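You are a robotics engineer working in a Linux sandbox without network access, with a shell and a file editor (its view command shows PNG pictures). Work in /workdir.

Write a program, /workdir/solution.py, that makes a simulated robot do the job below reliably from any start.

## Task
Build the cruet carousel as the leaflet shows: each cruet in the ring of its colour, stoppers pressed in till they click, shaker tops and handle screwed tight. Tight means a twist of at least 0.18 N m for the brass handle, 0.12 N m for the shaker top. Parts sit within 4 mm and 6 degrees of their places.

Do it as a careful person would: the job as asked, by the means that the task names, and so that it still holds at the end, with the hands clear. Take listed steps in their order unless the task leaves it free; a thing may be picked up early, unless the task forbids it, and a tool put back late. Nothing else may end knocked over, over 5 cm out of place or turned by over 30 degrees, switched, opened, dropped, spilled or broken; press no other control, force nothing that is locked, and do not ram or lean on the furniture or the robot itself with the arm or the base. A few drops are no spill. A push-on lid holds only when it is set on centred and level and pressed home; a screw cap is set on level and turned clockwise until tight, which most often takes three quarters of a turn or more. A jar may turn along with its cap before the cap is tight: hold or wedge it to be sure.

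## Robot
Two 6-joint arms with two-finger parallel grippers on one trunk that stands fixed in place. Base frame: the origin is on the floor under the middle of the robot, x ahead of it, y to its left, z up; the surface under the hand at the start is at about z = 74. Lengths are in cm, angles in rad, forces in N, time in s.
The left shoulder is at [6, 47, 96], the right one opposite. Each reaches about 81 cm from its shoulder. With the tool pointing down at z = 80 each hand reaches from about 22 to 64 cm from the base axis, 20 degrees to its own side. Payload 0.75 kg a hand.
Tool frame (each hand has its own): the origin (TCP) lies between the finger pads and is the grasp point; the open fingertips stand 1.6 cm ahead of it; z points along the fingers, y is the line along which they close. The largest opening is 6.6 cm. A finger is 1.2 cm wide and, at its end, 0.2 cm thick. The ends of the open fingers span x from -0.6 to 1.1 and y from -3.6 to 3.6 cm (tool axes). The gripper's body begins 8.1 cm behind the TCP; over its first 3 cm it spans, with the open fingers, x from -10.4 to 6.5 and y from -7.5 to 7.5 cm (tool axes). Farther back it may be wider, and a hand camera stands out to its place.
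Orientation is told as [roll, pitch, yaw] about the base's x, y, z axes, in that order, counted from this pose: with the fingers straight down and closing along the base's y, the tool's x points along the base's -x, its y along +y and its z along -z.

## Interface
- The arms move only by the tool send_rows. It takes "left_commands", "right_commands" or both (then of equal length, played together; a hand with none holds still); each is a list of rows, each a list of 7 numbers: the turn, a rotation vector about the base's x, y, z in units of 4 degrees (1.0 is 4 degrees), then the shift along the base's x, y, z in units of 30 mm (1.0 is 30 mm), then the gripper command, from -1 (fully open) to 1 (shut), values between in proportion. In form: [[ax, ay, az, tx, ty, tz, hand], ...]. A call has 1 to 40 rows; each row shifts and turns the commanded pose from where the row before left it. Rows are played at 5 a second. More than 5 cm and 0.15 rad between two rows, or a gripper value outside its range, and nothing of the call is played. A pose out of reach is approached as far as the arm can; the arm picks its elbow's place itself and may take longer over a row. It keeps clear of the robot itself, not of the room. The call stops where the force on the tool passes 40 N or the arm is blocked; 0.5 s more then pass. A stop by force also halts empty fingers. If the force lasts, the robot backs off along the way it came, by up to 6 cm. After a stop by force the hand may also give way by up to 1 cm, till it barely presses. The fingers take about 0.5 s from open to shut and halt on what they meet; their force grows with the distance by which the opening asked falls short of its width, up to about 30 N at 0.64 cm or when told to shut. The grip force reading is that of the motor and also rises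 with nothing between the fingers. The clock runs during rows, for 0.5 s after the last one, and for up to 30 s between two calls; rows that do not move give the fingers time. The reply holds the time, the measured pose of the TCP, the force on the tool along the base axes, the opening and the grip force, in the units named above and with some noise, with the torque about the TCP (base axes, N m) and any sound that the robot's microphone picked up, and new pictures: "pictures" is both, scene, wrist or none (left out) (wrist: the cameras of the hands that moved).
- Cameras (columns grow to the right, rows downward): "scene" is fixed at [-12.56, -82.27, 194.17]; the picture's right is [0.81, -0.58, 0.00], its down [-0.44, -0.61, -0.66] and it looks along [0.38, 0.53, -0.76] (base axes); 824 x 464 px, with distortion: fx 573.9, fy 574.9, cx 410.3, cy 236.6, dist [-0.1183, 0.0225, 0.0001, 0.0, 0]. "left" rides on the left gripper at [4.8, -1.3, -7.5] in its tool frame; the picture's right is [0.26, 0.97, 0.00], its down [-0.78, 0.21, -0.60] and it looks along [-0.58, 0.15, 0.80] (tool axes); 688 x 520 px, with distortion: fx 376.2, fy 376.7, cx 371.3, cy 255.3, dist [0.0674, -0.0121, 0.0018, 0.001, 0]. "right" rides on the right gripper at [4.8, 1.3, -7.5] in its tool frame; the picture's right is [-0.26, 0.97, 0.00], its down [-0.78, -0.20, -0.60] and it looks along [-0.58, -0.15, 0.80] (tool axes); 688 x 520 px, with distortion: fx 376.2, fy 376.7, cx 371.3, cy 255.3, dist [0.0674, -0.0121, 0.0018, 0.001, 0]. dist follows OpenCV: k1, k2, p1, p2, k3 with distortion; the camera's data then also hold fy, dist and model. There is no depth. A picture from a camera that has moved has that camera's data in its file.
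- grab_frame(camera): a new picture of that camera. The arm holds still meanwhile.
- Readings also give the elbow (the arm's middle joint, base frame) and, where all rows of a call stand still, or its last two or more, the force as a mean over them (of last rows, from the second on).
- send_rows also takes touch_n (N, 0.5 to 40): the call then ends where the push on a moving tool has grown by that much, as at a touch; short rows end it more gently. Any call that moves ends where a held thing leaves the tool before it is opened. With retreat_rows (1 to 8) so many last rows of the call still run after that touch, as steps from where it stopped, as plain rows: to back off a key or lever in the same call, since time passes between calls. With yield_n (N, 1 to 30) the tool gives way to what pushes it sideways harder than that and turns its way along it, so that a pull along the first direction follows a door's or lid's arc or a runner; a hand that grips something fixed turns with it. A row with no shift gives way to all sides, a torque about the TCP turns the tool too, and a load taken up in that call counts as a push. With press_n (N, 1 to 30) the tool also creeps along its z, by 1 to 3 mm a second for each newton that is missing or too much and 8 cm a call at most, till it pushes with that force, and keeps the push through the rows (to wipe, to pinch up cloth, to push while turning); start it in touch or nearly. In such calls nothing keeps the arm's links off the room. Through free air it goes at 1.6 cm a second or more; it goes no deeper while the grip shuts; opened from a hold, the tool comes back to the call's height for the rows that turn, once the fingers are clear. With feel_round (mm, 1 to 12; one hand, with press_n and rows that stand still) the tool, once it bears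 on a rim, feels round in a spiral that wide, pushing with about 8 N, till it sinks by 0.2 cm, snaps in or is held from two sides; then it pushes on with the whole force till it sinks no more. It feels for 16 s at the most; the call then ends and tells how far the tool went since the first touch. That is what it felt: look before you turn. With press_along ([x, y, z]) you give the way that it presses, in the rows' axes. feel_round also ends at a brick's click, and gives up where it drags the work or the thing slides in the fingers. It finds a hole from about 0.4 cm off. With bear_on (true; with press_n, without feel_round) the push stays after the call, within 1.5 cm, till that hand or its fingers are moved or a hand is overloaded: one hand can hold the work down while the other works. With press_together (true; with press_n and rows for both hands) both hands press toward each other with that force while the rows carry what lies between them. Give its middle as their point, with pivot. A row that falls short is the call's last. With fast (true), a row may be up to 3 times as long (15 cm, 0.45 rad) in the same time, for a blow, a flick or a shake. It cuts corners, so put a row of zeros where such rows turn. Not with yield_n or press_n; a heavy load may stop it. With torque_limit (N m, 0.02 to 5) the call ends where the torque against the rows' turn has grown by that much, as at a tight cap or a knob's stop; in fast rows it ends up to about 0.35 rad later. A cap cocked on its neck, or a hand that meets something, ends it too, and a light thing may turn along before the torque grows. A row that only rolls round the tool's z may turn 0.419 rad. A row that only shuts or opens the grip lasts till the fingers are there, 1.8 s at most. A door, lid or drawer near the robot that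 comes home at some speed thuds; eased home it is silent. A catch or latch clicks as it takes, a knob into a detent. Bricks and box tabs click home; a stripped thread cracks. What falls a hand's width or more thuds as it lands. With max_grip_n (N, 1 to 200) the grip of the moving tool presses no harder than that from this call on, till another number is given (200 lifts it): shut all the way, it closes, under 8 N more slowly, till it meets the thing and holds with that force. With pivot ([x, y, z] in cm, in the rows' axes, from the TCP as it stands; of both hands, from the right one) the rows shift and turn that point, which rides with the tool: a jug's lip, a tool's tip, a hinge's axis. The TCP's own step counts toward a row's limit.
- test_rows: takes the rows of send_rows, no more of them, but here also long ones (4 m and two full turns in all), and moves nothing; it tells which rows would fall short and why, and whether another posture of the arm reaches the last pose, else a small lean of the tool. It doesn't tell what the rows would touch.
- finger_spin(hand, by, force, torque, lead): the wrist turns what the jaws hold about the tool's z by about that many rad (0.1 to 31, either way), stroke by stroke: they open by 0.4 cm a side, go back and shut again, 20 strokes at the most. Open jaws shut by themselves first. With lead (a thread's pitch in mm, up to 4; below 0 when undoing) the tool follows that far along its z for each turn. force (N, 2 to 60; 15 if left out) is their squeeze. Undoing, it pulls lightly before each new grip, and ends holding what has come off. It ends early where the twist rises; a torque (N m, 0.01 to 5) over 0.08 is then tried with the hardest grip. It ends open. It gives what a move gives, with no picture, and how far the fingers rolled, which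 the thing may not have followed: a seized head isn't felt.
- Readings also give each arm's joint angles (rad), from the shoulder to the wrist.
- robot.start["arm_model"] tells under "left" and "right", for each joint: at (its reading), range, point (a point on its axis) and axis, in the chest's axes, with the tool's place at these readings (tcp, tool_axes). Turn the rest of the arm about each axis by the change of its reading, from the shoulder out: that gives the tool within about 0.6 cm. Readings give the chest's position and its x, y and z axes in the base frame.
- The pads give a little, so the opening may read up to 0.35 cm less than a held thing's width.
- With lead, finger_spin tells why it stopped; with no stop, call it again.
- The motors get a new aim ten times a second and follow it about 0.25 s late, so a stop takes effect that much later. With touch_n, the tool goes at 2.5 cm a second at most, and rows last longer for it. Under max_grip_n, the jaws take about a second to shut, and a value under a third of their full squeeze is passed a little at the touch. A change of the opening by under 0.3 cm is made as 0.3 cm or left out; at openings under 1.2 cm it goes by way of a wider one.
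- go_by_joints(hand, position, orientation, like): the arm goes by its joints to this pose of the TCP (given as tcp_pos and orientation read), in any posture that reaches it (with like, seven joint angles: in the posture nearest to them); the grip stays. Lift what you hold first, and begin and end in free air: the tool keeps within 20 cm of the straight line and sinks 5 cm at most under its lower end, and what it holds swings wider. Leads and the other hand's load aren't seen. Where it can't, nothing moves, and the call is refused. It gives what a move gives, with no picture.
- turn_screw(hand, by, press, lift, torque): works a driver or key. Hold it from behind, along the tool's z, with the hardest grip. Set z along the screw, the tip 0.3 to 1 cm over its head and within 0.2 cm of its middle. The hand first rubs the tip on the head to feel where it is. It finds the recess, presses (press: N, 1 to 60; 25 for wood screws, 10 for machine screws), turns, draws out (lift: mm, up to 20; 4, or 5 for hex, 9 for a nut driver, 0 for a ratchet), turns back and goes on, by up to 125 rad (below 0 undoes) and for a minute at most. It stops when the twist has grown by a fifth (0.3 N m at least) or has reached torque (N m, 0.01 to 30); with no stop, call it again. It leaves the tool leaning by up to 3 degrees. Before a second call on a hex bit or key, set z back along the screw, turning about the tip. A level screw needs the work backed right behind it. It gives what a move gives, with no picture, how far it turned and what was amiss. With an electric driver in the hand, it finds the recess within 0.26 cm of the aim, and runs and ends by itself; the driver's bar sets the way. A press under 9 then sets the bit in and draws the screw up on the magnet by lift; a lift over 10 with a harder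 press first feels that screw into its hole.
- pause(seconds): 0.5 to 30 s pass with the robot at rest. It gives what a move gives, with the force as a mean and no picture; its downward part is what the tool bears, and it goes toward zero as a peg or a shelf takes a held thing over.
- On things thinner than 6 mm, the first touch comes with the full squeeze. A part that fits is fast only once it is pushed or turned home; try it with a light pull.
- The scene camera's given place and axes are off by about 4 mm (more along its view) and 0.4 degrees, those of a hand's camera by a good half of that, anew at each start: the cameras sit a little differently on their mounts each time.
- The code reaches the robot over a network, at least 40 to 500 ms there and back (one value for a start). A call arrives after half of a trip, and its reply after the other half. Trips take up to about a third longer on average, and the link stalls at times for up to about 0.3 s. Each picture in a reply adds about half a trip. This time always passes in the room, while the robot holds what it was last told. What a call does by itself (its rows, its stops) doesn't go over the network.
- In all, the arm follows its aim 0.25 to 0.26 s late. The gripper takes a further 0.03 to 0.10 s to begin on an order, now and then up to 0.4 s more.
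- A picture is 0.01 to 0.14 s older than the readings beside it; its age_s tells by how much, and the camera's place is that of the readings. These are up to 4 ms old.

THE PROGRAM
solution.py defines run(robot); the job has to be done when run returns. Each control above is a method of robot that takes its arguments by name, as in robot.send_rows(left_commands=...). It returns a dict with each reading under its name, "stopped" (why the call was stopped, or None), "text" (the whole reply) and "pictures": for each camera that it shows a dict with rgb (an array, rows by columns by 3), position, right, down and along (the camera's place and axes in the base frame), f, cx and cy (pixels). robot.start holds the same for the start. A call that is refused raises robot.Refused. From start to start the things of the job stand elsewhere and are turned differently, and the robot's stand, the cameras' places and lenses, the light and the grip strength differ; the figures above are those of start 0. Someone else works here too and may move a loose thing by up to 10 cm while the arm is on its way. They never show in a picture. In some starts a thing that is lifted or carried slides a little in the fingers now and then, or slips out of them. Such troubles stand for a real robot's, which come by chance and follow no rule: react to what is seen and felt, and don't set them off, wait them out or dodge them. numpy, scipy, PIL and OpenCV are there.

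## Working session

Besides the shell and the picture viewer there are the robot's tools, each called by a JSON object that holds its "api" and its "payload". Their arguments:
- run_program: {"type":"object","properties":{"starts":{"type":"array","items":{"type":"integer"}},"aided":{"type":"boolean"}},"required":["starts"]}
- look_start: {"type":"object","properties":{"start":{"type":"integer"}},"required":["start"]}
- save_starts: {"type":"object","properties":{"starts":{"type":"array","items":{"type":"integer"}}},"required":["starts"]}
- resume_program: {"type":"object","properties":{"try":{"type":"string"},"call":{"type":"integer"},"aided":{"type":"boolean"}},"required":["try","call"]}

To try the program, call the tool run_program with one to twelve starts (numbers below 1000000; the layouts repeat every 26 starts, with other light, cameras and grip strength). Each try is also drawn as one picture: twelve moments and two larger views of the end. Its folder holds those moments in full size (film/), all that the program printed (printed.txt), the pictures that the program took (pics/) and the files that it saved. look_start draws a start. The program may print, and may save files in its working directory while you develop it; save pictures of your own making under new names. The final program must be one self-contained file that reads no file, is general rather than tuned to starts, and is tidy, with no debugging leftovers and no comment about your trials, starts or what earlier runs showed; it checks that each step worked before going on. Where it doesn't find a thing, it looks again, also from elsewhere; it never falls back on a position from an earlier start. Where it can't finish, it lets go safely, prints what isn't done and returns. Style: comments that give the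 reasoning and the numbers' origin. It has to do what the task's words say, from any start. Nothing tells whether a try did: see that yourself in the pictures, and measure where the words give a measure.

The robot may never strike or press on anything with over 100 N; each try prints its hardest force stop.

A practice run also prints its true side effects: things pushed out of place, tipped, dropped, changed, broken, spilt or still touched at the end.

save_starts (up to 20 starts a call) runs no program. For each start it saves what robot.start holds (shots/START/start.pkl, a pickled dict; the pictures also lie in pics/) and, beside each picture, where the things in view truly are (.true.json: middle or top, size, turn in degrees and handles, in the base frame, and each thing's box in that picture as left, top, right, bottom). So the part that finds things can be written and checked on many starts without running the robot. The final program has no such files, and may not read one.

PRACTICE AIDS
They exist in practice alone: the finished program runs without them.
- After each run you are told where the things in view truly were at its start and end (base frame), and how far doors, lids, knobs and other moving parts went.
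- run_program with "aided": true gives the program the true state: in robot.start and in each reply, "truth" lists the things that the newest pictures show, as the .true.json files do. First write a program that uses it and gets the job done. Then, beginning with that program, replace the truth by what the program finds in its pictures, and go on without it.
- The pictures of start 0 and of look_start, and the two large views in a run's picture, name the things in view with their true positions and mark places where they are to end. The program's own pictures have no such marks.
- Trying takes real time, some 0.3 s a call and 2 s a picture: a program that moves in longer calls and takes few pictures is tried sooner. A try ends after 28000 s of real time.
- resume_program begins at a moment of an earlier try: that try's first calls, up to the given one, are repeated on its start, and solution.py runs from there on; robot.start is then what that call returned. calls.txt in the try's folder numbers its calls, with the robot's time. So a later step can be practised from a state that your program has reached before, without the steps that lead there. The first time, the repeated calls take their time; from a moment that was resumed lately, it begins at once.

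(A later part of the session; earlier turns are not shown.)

{"api": "run_program", "payload": {"starts": [1,24]}}

```text
start 1: the program ran to its end; ended at 78 s after 47 calls; force stops 0; side effects: none; picture: runs/020_start1/film.png
truly, at the start (base frame, cm): carousel foot middle [36.4, -3.1, 78.6], turned 101.0 degrees; ball cage middle [48.6, -39.0, 75.4], turned -90.0 degrees; steel ball middle [33.0, 38.5, 75.5], turned 161.0 degrees; steel ball middle [28.9, 33.7, 75.5], turned -120.0 degrees; steel ball middle [26.3, 28.8, 75.5], turned -90.0 degrees; steel ball middle [26.3, 24.2, 75.5], turned -90.0 degrees; steel ball middle [26.3, 19.6, 75.5], turned -90.0 degrees; steel ball middle [26.3, 15.0, 75.5], turned -90.0 degrees; bamboo platter middle [43.3, 22.7, 76.1], turned -90.0 degrees; brass collar middle [39.4, 38.8, 74.9], turned -94.0 degrees; soy bottle middle [51.9, -27.0, 78.3], turned 170.0 degrees; vinegar bottle middle [37.8, -43.1, 78.3], turned 108.0 degrees; chilli pot middle [44.3, -20.3, 76.9], turned -90.0 degrees; chilli pot lid middle [38.9, -28.9, 75.9], turned -105.0 degrees; salt shaker middle [45.1, -28.9, 77.5], turned 72.0 degrees; pepper shaker middle [37.8, -18.7, 77.5], turned 8.0 degrees
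truly, at the end (base frame, cm): carousel foot middle [36.4, -3.0, 78.6], turned 101.0 degrees; ball cage middle [48.6, -39.0, 75.4], turned -90.0 degrees; steel ball middle [33.0, 38.5, 75.5], turned 161.0 degrees; steel ball middle [28.9, 33.7, 75.5], turned -120.0 degrees; steel ball middle [26.3, 28.8, 75.5], turned -90.0 degrees; steel ball middle [26.3, 24.2, 75.5], turned -90.0 degrees; steel ball middle [26.3, 19.6, 75.5], turned -90.0 degrees; steel ball middle [26.3, 15.0, 75.5], turned -90.0 degrees; bamboo platter middle [43.3, 22.7, 76.1], turned -90.0 degrees; brass collar middle [39.4, 38.8, 74.9], turned -94.0 degrees; soy bottle middle [51.9, -27.0, 78.3], turned 170.0 degrees; vinegar bottle middle [37.8, -43.1, 78.3], turned 108.0 degrees; chilli pot middle [44.3, -20.3, 76.9], turned -90.0 degrees; salt shaker middle [45.1, -28.9, 77.5], turned 72.0 degrees; pepper shaker middle [37.8, -18.7, 77.5], turned 8.0 degrees; brass handle middle [45.8, 37.5, 77.6], turned -90.0 degrees
1
12.082798154783553
t: 77.0
left_tcp_pos: [30.93, 17.28, 107.26]
left_orientation: [0.016, 0.007, 0.0]
left_wrist_force: [-0.6, -0.5, -0.6]
left_mean force: [-0.07, -0.09, 0.29]
left_ft_torque: [0.03, 0.06, -0.03]
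left_grip_width: 6.6
left_finger_force: 0.1
left_joint angles: [0.874, 0.108, 0.0, 1.395, -0.005, 1.655, 0.873]
left_elbow: [11.9, 40.01, 125.22]
right_tcp_pos: [32.63, -9.48, 77.33]
right_orientation: [0.007, 0.03, 0.939]
right_wrist_force: [-1.4, -0.3, -0.2]
right_mean force: [-0.82, -1.13, 0.12]
right_ft_torque: [0.1, -0.01, -0.02]
right_grip_width: 0.0
right_finger_force: 0.1
right_joint angles: [0.951, 0.663, 0.0, 1.581, 0.009, 0.929, 0.005]
right_elbow: [19.49, -28.2, 116.0]
right joints allow a turn about the tool's z of: [2.967, -2.967]
chest position: [0.01, -0.01, 95.99]
chest axes: [[1.0, 0.0, 0.0], [0.0, 1.0, 0.0], [0.0, 0.0, 1.0]]

start 24: the program ran to its end; ended at 68 s after 47 calls; force stops 0; side effects: none; picture: runs/020_start24/film.png
truly, at the start (base frame, cm): carousel foot middle [38.5, 2.1, 78.6], turned 27.0 degrees; ball cage middle [53.6, -34.0, 75.4], turned -90.0 degrees; steel ball middle [46.4, 40.1, 75.5], turned 8.0 degrees; steel ball middle [38.2, 41.6, 75.5], turned 149.0 degrees; steel ball middle [31.3, 33.8, 75.5], turned -90.0 degrees; steel ball middle [35.1, 32.6, 75.5], turned -20.0 degrees; steel ball middle [31.3, 24.6, 75.5], turned -90.0 degrees; steel ball middle [31.3, 20.0, 75.5], turned -90.0 degrees; bamboo platter middle [48.3, 27.7, 76.1], turned -90.0 degrees; brass collar middle [44.1, 44.2, 74.9], turned -170.0 degrees; soy bottle middle [57.2, -16.3, 78.3], turned 20.0 degrees; vinegar bottle middle [55.9, -23.7, 78.3], turned -30.0 degrees; chilli pot middle [49.3, -15.3, 76.9], turned -90.0 degrees; chilli pot lid middle [41.0, -22.7, 75.9], turned -90.0 degrees; salt shaker middle [49.3, -22.7, 77.5], turned -90.0 degrees; pepper shaker middle [43.0, -13.6, 77.5], turned -102.0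 degrees
truly, at the end (base frame, cm): carousel foot middle [45.8, -0.7, 78.6], turned 25.0 degrees; ball cage middle [53.6, -34.0, 75.4], turned -90.0 degrees; steel ball middle [38.2, 41.6, 75.5], turned 149.0 degrees; steel ball middle [31.3, 33.8, 75.5], turned -90.0 degrees; steel ball middle [35.1, 32.6, 75.5], turned -20.0 degrees; steel ball middle [31.3, 24.6, 75.5], turned -90.0 degrees; steel ball middle [31.3, 20.0, 75.5], turned -90.0 degrees; bamboo platter middle [48.3, 27.7, 76.1], turned -90.0 degrees; brass collar middle [44.1, 44.2, 74.9], turned -170.0 degrees; soy bottle middle [57.2, -16.3, 78.3], turned 20.0 degrees; vinegar bottle middle [55.9, -23.7, 78.3], turned -30.0 degrees; chilli pot middle [49.3, -15.3, 76.9], turned -90.0 degrees; chilli pot lid middle [41.0, -22.7, 75.9], turned -90.0 degrees; salt shaker middle [49.3, -22.7, 77.5], turned -90.0 degrees; pepper shaker middle [43.0, -13.6, 77.5], turned -102.0 degrees; brass handle middle [53.3, 42.1, 77.6], turned 119.0 degrees
24
7.117428715437846
t: 66.6
left_tcp_pos: [30.27, 18.26, 109.44]
left_orientation: [0.008, 0.007, -0.002]
left_wrist_force: [0.3, 0.2, -0.4]
left_mean force: [-0.01, -0.21, 0.33]
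left_ft_torque: [0.01, -0.02, 0.0]
left_grip_width: 6.6
left_finger_force: 0.0
left_joint angles: [0.869, 0.073, 0.0, 1.367, 0.002, 1.714, 0.866]
left_elbow: [11.2, 40.81, 125.5]
right_tcp_pos: [34.54, -3.38, 75.49]
right_orientation: [-0.037, -0.014, 1.003]
right_wrist_force: [-3.6, -6.3, 7.5]
right_mean force: [-3.94, -6.38, 7.75]
right_ft_torque: [0.07, -0.05, 0.06]
right_grip_width: 0.0
right_finger_force: 26.4
right_joint angles: [1.005, 0.846, 0.0, 1.285, -0.044, 0.997, 0.023]
right_elbow: [20.2, -24.71, 111.4]
right joints allow a turn about the tool's z of: [2.967, -2.967]
chest position: [-0.01, 0.02, 96.01]
chest axes: [[1.0, 0.0, 0.0001], [0.0, 1.0, 0.0], [-0.0001, 0.0, 1.0]]
```

View /workdir/v/a.png

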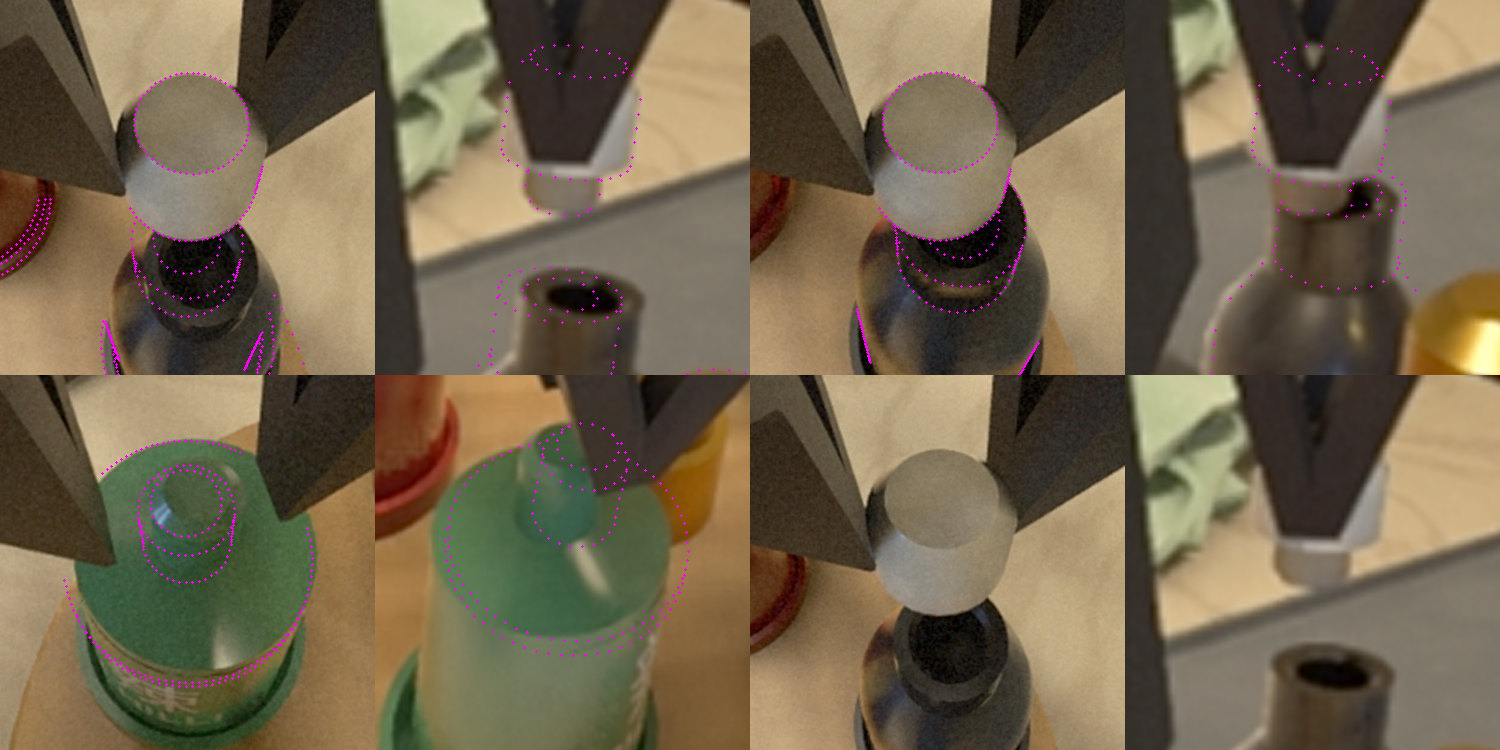

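```bash
cd /workdir; ls; ls src dev; wc -l src/*.py dev/exlib.py
```

```text
__pycache__
dev
pics
runs
shots
solution.py
src
start0
v
dev:
ba0.py
build.sh
cache1.pkl
cache24.pkl
cal0.pkl
cal0b.pkl
cal3.pkl
cal9.pkl
cam0.py
devrun.py
err0.py
err1.py
ex1.py
ex10.py
ex11.py
ex12.py
ex13.py
ex14.py
ex2.py
ex3.py
ex4.py
ex5.py
ex6.py
ex7.py
ex8.py
ex9.py
ex_lib.py
exlib.py
go.sh
heat.py
kin0.py
lib.py
mkcache.py
mont.py
prof.py
sf.py
stiff.py
t1.py
t10.py
t11.py
t12.py
t13.py
t14.py
t15.py
t16.py
t17.py
t18.py
t19.py
t2.py
t20.py
t21.py
t22.py
t23.py
t24.py
t25.py
t26.py
t3.py
t4.py
t5.py
t6.py
t7.py
t8.py
t9.py
tools.py
tr0b.pkl
zz.py

src:
a_kin.py
b_view.py
c_calib.py
d_shape.py
e_parts.py
f_find.py
g_arm.py
h_plan.py
i_work.py
  153 src/a_kin.py
  140 src/b_view.py
   95 src/c_calib.py
  244 src/d_shape.py
   45 src/e_parts.py
  171 src/f_find.py
  187 src/g_arm.py
   78 src/h_plan.py
   66 src/i_work.py
   86 dev/exlib.py
 1265 total
```

```bash
cd /workdir; cat src/a_kin.py src/b_view.py src/c_calib.py
```

```text
import math

import cv2
import numpy as np
from scipy import sparse
from scipy.spatial import ConvexHull
from scipy.spatial.transform import Rotation

UP = np.array([0.0, 0.0, 1.0])
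TOOL_DOWN = np.diag([-1.0, 1.0, -1.0])  # tool axes at roll = pitch = yaw = 0


def turn(vector):
    """Rotation matrix of a rotation vector."""
    return cv2.Rodrigues(np.asarray(vector, float))[0]


def turn_of(matrix):
    """Rotation vector of a rotation matrix."""
    return Rotation.from_matrix(matrix).as_rotvec()


def skew(v):
    """Cross-product matrices of an array of vectors."""
    m = np.zeros(v.shape[:-1] + (3, 3))
    m[..., 0, 1], m[..., 0, 2], m[..., 1, 2] = -v[..., 2], v[..., 1], -v[..., 0]
    return m - np.swapaxes(m, -1, -2)


def unit(v):
    return v / np.maximum(np.linalg.norm(v, axis=-1, keepdims=True), 1e-9)


def wrap(angle):
    return (angle + math.pi) % (2 * math.pi) - math.pi


def heading(angle):
    return np.array([math.cos(angle), math.sin(angle), 0.0])


def attitude(yaw, lean=0.0):
    """Tool axes with the fingers leaning from the vertical towards the heading yaw.

    The line along which the fingers close stays level, so an upright part is gripped square.
    """
    return turn(UP * yaw) @ turn([0.0, -lean, 0.0]) @ TOOL_DOWN


class Pose:
    """A place p (cm) and axes R (columns)."""

    def __init__(self, p, R=None):
        self.p = np.array(p, float)
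        self.R = np.eye(3) if R is None else np.array(R, float)

    def __matmul__(self, other):
        return Pose(self.p + self.R @ other.p, self.R @ other.R)

    def inverse(self):
        return Pose(-self.R.T @ self.p, self.R.T)

    def apply(self, points):
        return np.asarray(points) @ self.R.T + self.p

    def local(self, points):
        return (np.asarray(points) - self.p) @ self.R

    def shifted(self, by):
        return Pose(self.p + by, self.R)

    def moved(self, twist):
        """Shifted by twist[:3] and turned about its own origin by twist[3:] (base axes)."""
        return Pose(self.p + twist[:3], turn(twist[3:]) @ self.R)

    def twist_to(self, other):
        return np.r_[other.p - self.p, turn_of(other.R @ self.R.T)]

    def tilt(self):
        return math.acos(min(1.0, self.R[2, 2]))


class Chain:
    """One arm's geometry, and the errors of its readings once they are calibrated.

    The errors are a constant offset in each joint, a small shift and turn of the hand camera on
    its mount, and a small shift and tilt of the arm's base.
    """

    JOINTS = [0, 1, 3, 4, 5, 6]  # the third of the seven readings is a fixed dummy
    # Their spread before calibration (cm, rad), from the robot's description: "2 to 6 degrees" at the
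    # wrist, "some millimetres" in place, and 0.2 cm and 0.2 degrees for the camera, more along its view.
    SPREAD = np.r_[[0.015] * 3, [0.05] * 3, 0.17, 0.17, 0.33, [0.003] * 3, [0.5] * 3, [0.006] * 2]

    def __init__(self, start, side):
        model = start["arm_model"][side]
        chest = Pose(start["chest position"])
        self.axes = unit(np.array(model["axis"], float)[self.JOINTS])
        self.points = chest.apply(np.array(model["point"], float)[self.JOINTS])
        self.tool = Pose(chest.apply(model["tcp"]), Rotation.from_matrix(np.array(model["tool_axes"]).T).as_matrix())
        self.limits = np.array(model["range"])[self.JOINTS]
        # Refer everything to the posture with all joints at zero: the arm straight up.
        self.tool, self.axes, self.points = self.frames(-np.array(model["at"])[self.JOINTS])
        self.shoulder = self.points[1]
        self.errors = np.zeros(len(self.SPREAD))
        self.white = np.full(3, 255.0)  # what its camera reads for a white surface

    def frames(self, q):
        """The tool's pose and each joint's axis and point at the joint angles q."""
        at = Pose(np.zeros(3))
        axes, points = [], []
        for axis, point, angle in zip(self.axes, self.points, q):
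            axes.append(at.R @ axis)
            points.append(at.apply(point))
            R = turn(axis * angle)
            at = at @ Pose(point - R @ point, R)
        return at @ self.tool, np.array(axes), np.array(points)

    def jacobian(self, q, point=None):
        tool, axes, points = self.frames(q)
        return np.r_[np.cross(axes, (tool.p if point is None else point) - points).T, axes.T]

    def solve(self, pose):
        """Joint angles (elbow up, wrist bent down) for a tool pose; None if out of reach."""
        upper, fore = self.points[2] - self.shoulder, self.points[4] - self.points[2]
        a, b = np.linalg.norm(upper), np.linalg.norm(fore)
        w = pose.p - pose.R[:, 2] * np.linalg.norm(self.tool.p - self.points[4]) - self.shoulder
        d = np.linalg.norm(w)
        if not 12.0 < d < a + b:
            return None
        crank = math.atan2(upper[0], upper[2])
        bend = math.acos((d * d - a * a - b * b) / (2 * a * b))
        swing = math.atan2(w[1], w[0])
        lift = math.atan2(math.hypot(w[0], w[1]), w[2]) - math.atan2(b * math.sin(bend), a + b * math.cos(bend))
        M = (turn(UP * swing) @ turn([0.0, lift + bend, 0.0])).T @ pose.R
        q = np.array([swing, lift - crank, bend + crank, math.atan2(M[1, 2], M[0, 2]),
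                      math.acos(np.clip(M[2, 2], -1, 1)), math.atan2(M[2, 1], -M[2, 0])])
        q *= np.round(self.axes.sum(axis=1))  # the left arm counts some joints the other way
        for _ in range(2):  # the model's axes are not exactly square: polish
            q = q + np.linalg.lstsq(self.jacobian(q), self.frames(q)[0].twist_to(pose), rcond=1e-4)[0]
        return q

    def base(self):
        """The rigid motion that takes the arm from where it should stand to where it does."""
        R = turn([*self.errors[15:17], 0.0])
        return Pose(self.errors[12:15] + self.shoulder - R @ self.shoulder, R)

    def true_pose(self, q):
        return self.base() @ self.frames(q + self.errors[:6])[0]

    def correction(self, q):
        """The rigid motion that takes the hand from where it is read to where it is."""
        return self.true_pose(q) @ self.frames(q)[0].inverse()


class Block:
    """A convex piece of the hand, lofted through rectangles (x0, x1, y0, y1, z)."""

    def __init__(self, spacing, *slices):
        corners = [(x, y, z) for x0, x1, y0, y1, z in slices for x in (x0, x1) for y in (y0, y1)]
        self.planes = np.unique(ConvexHull(corners).equations.round(5), axis=0)
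        points = []
        for a, b in zip(np.array(slices), np.array(slices[1:])):
            for x0, x1, y0, y1, z in np.linspace(a, b, int(abs(b[4] - a[4]) / spacing) + 2):
                xs, ys = (np.linspace(u, v, int((v - u) / spacing) + 2) for u, v in ((x0, x1), (y0, y1)))
                points += [(x, y, z) for x in xs for y in ys if x in (x0, x1) or y in (y0, y1) or z == slices[0][4]]
        self.points = np.array(points)


# The hand in tool axes (cm). A finger's y counts outward from its pad: a blade that widens from
# the tip, then its thick root. Finger sizes are read off the hand camera's pictures; those of the
# palm, the camera's stalk and the housing opposite to it are from the robot's description.
PAD_X, TIP_Z = 0.35, 1.6
FINGER = [Block(0.6, (-0.25, 0.95, 0.0, 0.2, TIP_Z), (-1.7, 2.7, 0.2, 2.0, -4.8)),
          Block(1.2, (-1.7, 2.7, 0.3, 2.2, -4.8), (-2.3, 3.2, 0.4, 2.2, -5.5), (-2.3, 3.2, 0.4, 2.2, -6.4),
                (-1.8, 1.8, 0.4, 2.2, -8.1))]
BODY = [Block(1.6, (-2.8, 2.8, -7.5, 7.5, -8.1), (-3.5, 3.5, -7.5, 7.5, -11.5)),
        Block(2.5, (-3.5, 3.5, -3.5, 3.5, -11.5), (-3.5, 3.5, -3.5, 3.5, -23.0)),
        Block(1.2, (2.5, 6.5, -2.8, 2.8, -6.6), (2.5, 6.5, -2.8, 2.8, -10.5)),
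        Block(1.8, (-10.4, -2.8, -2.8, 2.8, -10.0), (-10.4, -2.8, -2.8, 2.8, -16.0))]


def finger_hulls(opening):
    return [np.c_[block.planes[:, :3] * [1.0, sign, 1.0], block.planes[:, 3] - block.planes[:, 1] * opening / 2]
            for sign in (1.0, -1.0) for block in FINGER]


def finger_points(opening):
    one = np.concatenate([block.points for block in FINGER]) + [0.0, opening / 2, 0.0]
    return np.r_[one, one * [1.0, -1.0, 1.0]]


BODY_POINTS = np.concatenate([block.points for block in BODY])


def hull_blocks(planes, points, eye, margin):
    """Whether the sight lines from points to eye pass through the hull, grown by margin."""
    a = points @ planes[:, :3].T + planes[:, 3] - margin
    b = eye @ planes[:, :3].T + planes[:, 3] - margin
    with np.errstate(divide="ignore", invalid="ignore"):
        t = a / (a - b)
    enter = np.where(a > 0, np.where(b > 0, 2.0, t), 0.0).max(axis=1)
    leave = np.where((a <= 0) & (b > 0), t, 1.0).min(axis=1)
    return enter < leave


class View:
    """A picture with its camera; the camera's pose follows the arm's calibration."""

    def __init__(self, picture, chain, q, tool, opening):
        self.rgb = np.ascontiguousarray(picture["rgb"][:, :, :3])
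        axes = np.array([picture["right"], picture["down"], picture["along"]], float).T
        self.read = Pose(picture["position"], Rotation.from_matrix(axes).as_matrix())
        self.focal = np.array([picture["f"], picture.get("fy", picture["f"])], float)
        self.centre = np.array([picture["cx"], picture["cy"]], float)
        self.dist = np.array(picture.get("dist", np.zeros(5)), float)
        self.chain, self.q, self.read_tool, self.opening = chain, q, tool, opening
        self.size = np.array(self.rgb.shape[1::-1])
        self.smooth = cv2.GaussianBlur(self.rgb, (0, 0), 0.8)  # against the grain
        self.other_hands = []  # (pose, hulls) of a hand that works in this view
        self._clear = None
        self.update()

    def update(self):
        fix = self.chain.correction(self.q)
        self.tool = fix @ self.read_tool
        self.pose = fix @ self.read @ Pose(self.chain.errors[6:9], turn(self.chain.errors[9:12]))

    def by_errors(self):
        """How the camera's pose (shift, turn) changes with each of the arm's errors."""
        joints = self.chain.jacobian(self.q + self.chain.errors[:6], self.pose.p)
        base = np.block([[np.eye(3), -skew(self.pose.p - self.chain.shoulder)], [np.zeros((3, 3)), np.eye(3)]])
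        return np.c_[joints, np.kron(np.eye(2), self.pose.R), base[:, :5]]

    def project(self, points):
        """Pixels of base-frame points; those behind or far beside the camera land off the picture."""
        c = self.pose.local(points)
        depth = np.maximum(c[..., 2], 1e-3)
        x, y = np.clip(c[..., 0] / depth, -1.6, 1.6), np.clip(c[..., 1] / depth, -1.6, 1.6)
        k1, k2, p1, p2 = self.dist[:4]
        r2 = x * x + y * y
        gain = 1 + r2 * (k1 + k2 * r2)
        u = x * gain + 2 * p1 * x * y + p2 * (r2 + 2 * x * x)
        v = y * gain + p1 * (r2 + 2 * y * y) + 2 * p2 * x * y
        return np.stack([u, v], -1) * self.focal + self.centre

    def by_point(self, points):
        """Change of the pixels with the points (n x 2 x 3); the slight distortion is left out."""
        c = self.pose.local(points)
        J = np.zeros((len(c), 2, 3))
        J[:, 0, 0] = J[:, 1, 1] = 1 / c[:, 2]
        J[:, :, 2] = -c[:, :2] / c[:, 2:] ** 2
        return (J * self.focal[:, None]) @ self.pose.R.T

    def rays(self, pixels):
        K = np.array([[self.focal[0], 0, self.centre[0]], [0, self.focal[1], self.centre[1]], [0, 0, 1]])
        flat = cv2.undistortPoints(np.asarray(pixels, float).reshape(-1, 1, 2), K, self.dist).reshape(-1, 2)
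        return unit(np.c_[flat, np.ones(len(flat))]) @ self.pose.R.T

    def on_level(self, pixels, z):
        d = self.rays(pixels)
        return self.pose.p + d * ((z - self.pose.p[2]) / np.minimum(d[:, 2], -1e-3))[:, None]

    def may_show(self, centre, size):
        """Whether any of a sphere lies in the field of view, near enough to be measured."""
        x, y, z = self.pose.local(centre)
        return abs(x) < z + 1.5 * size and abs(y) < 0.7 * z + 1.3 * size and math.hypot(x, y, z) < 42.0 + size

    def in_sight(self, points, margin=0.1):
        """Whether points lie in the picture and not behind the fingers."""
        pixels = self.project(points)
        seen = ((pixels > 3) & (pixels < self.size - 4)).all(axis=1)
        hands = [(self.tool, finger_hulls(self.opening))] + self.other_hands
        for tool, hulls in hands if seen.any() else ():
            local, eye = tool.local(points[seen]), tool.local(self.pose.p)
            seen[seen] = ~np.any([hull_blocks(planes, local, eye, margin) for planes in hulls], axis=0)
        return seen

    def clear_at(self, pixels):
        """Like in_sight, but quick and coarse: by pixels, for things beyond the fingers."""
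        if self._clear is None:
            grid = np.mgrid[0:self.size[1]:4, 0:self.size[0]:4][::-1].transpose(1, 2, 0)
            seen = self.in_sight(self.pose.p + 30.0 * self.rays(grid + 0.0), 0.2)
            self._clear = cv2.erode(seen.reshape(grid.shape[:2]).astype(np.float32), np.ones((3, 3)))
        return cv2.remap(self._clear, pixels / 4, None, cv2.INTER_NEAREST)

    def sample(self, pixels):
        """Colours at pixels."""
        flat = pixels.reshape(-1, 2).astype(np.float32)
        rows = -(-len(flat) // 1000)  # remap takes maps of limited width only
        grid = np.resize(flat, (rows, 1000, 2))
        colours = cv2.remap(self.smooth, grid, None, cv2.INTER_LINEAR, borderMode=cv2.BORDER_REPLICATE)
        return colours.reshape(-1, 3)[:len(flat)].reshape(pixels.shape[:-1] + (3,)).astype(np.float32)


def find_features(view):
    """SIFT features of a view that are clear of the fingers: (pixels, descriptors, spread in px)."""
    grey = cv2.cvtColor(view.rgb, cv2.COLOR_RGB2GRAY)
    grey = cv2.convertScaleAbs(grey, alpha=220.0 / max(np.percentile(grey, 99), 40.0))
    keys, marks = cv2.SIFT_create(1800, contrastThreshold=0.012).detectAndCompute(grey, None)
    if len(keys) < 20:
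        return np.zeros((0, 2)), np.zeros((0, 128), np.float32), np.zeros(0)
    pixels = np.array([k.pt for k in keys]) - 0.25  # SIFT's doubled picture shifts them by a quarter pixel
    free = view.in_sight(view.pose.p + 30.0 * view.rays(pixels), 0.25)
    marks = np.sqrt(marks / np.maximum(marks.sum(axis=1, keepdims=True), 1.0))
    spread = 0.5 * np.clip(np.array([k.size for k in keys]) / 4, 1, 4)
    return pixels[free], marks[free], spread[free]


def feature_tracks(views):
    """Features matched over three or more views: (view index, point index, pixel, spread, points)."""
    features = [find_features(view) for view in views]
    rays = [view.rays(f[0]) if len(f[0]) else None for view, f in zip(views, features)]
    parent = {}

    def root(key):
        while parent.setdefault(key, key) != key:
            key = parent[key]
        return key

    for i, j in ((i, j) for i in range(len(views)) for j in range(i)):
        if rays[i] is None or rays[j] is None:
            continue
        likeness = features[i][1] @ features[j][1].T
        rows = np.arange(len(likeness))
        best = likeness.argmax(axis=1)
        mutual = likeness.argmax(axis=0)[best] == rows
        first = likeness[rows, best]
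        likeness[rows, best] = 0
        a = rows[mutual & (1 - first < 0.6 * (1 - likeness.max(axis=1)))]  # Lowe's ratio, squared
        if len(a) < 15:
            continue
        flat = [(r @ v.pose.R) for r, v in ((rays[i][a], views[i]), (rays[j][best[a]], views[j]))]
        flat = [f[:, :2] / f[:, 2:] for f in flat]
        agree = cv2.findEssentialMat(flat[0], flat[1], np.eye(3), cv2.RANSAC, 0.999, 1.0 / views[i].focal[0])[1]
        if agree is not None and agree.sum() >= 12:
            for k in a[agree.ravel() > 0]:
                parent[root((i, k))] = root((j, best[k]))
    groups = {}
    for key in list(parent):
        groups.setdefault(root(key), []).append(key)
    seen, points = [], []
    for group in groups.values():
        if len(group) < 3 or len({i for i, _ in group}) < len(group):
            continue
        d = np.array([rays[i][k] for i, k in group])
        eyes = np.array([views[i].pose.p for i, _ in group])
        across = np.eye(3) - d[:, :, None] * d[:, None, :]
        if np.linalg.eigvalsh(across.sum(axis=0))[0] < 0.01:
            continue
        point = np.linalg.solve(across.sum(axis=0), np.einsum("nij,nj->i", across, eyes))
        # The readings are off by up to some 6 degrees; a ray that misses by more is a wrong match.
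        if 66.0 < point[2] < 110.0 and (np.sum(unit(point - eyes) * d, axis=1) > math.cos(0.13)).all():
            seen += [(i, len(points), *features[i][0][k], features[i][2][k]) for i, k in group]
            points.append(point)
    seen = np.array(seen).reshape(-1, 5)
    return seen[:, 0].astype(int), seen[:, 1].astype(int), seen[:, 2:4], seen[:, 4], np.array(points)


def feature_equations(views, chains, tracks, scale):
    """Normal equations (H, g) of the arms' errors from the tracks, with the points eliminated.

    Also returns a function that moves the points once the errors' step is known, and the share
    of the observations that fit. Misses beyond scale (in spreads) count less and less.
    """
    which, point, pixel, spread, points = tracks
    n, each = len(which), len(Chain.SPREAD)
    miss, by_point, by_error = np.zeros((n, 2)), np.zeros((n, 2, 3)), np.zeros((n, 2, each * len(chains)))
    for i, view in enumerate(views):
        own = np.flatnonzero(which == i)
        X = points[point[own]]
        miss[own] = view.project(X) - pixel[own]
        by_point[own] = J = view.by_point(X)
        k = each * chains.index(view.chain)
        by_error[own, :, k:k + each] = np.concatenate([-J, J @ skew(X - view.pose.p)], axis=2) @ view.by_errors()
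    size = np.linalg.norm(miss, axis=1) / spread
    weight = 1 / (spread ** 2 * (1 + (size / scale) ** 2))
    gather = sparse.csr_matrix((weight, (point, np.arange(n))), shape=(len(points), n))
    both = np.concatenate([by_point, by_error, miss[:, :, None]], axis=2)
    sums = (gather @ np.einsum("nia,nib->nab", by_point, both).reshape(n, -1)).reshape(len(points), 3, -1)
    solved = np.linalg.solve(sums[:, :, :3] + 1e-4 * np.eye(3), sums[:, :, 3:])
    rest = both[:, :, 3:].reshape(2 * n, -1)
    system = rest.T @ (rest * np.repeat(weight, 2)[:, None]) - np.einsum("pia,pib->ab", sums[:, :, 3:], solved)

    def follow(step):
        points[:] -= solved @ np.r_[step, 1.0]

    return system[:-1, :-1], system[:-1, -1], follow, float(np.mean(size < 3))
```

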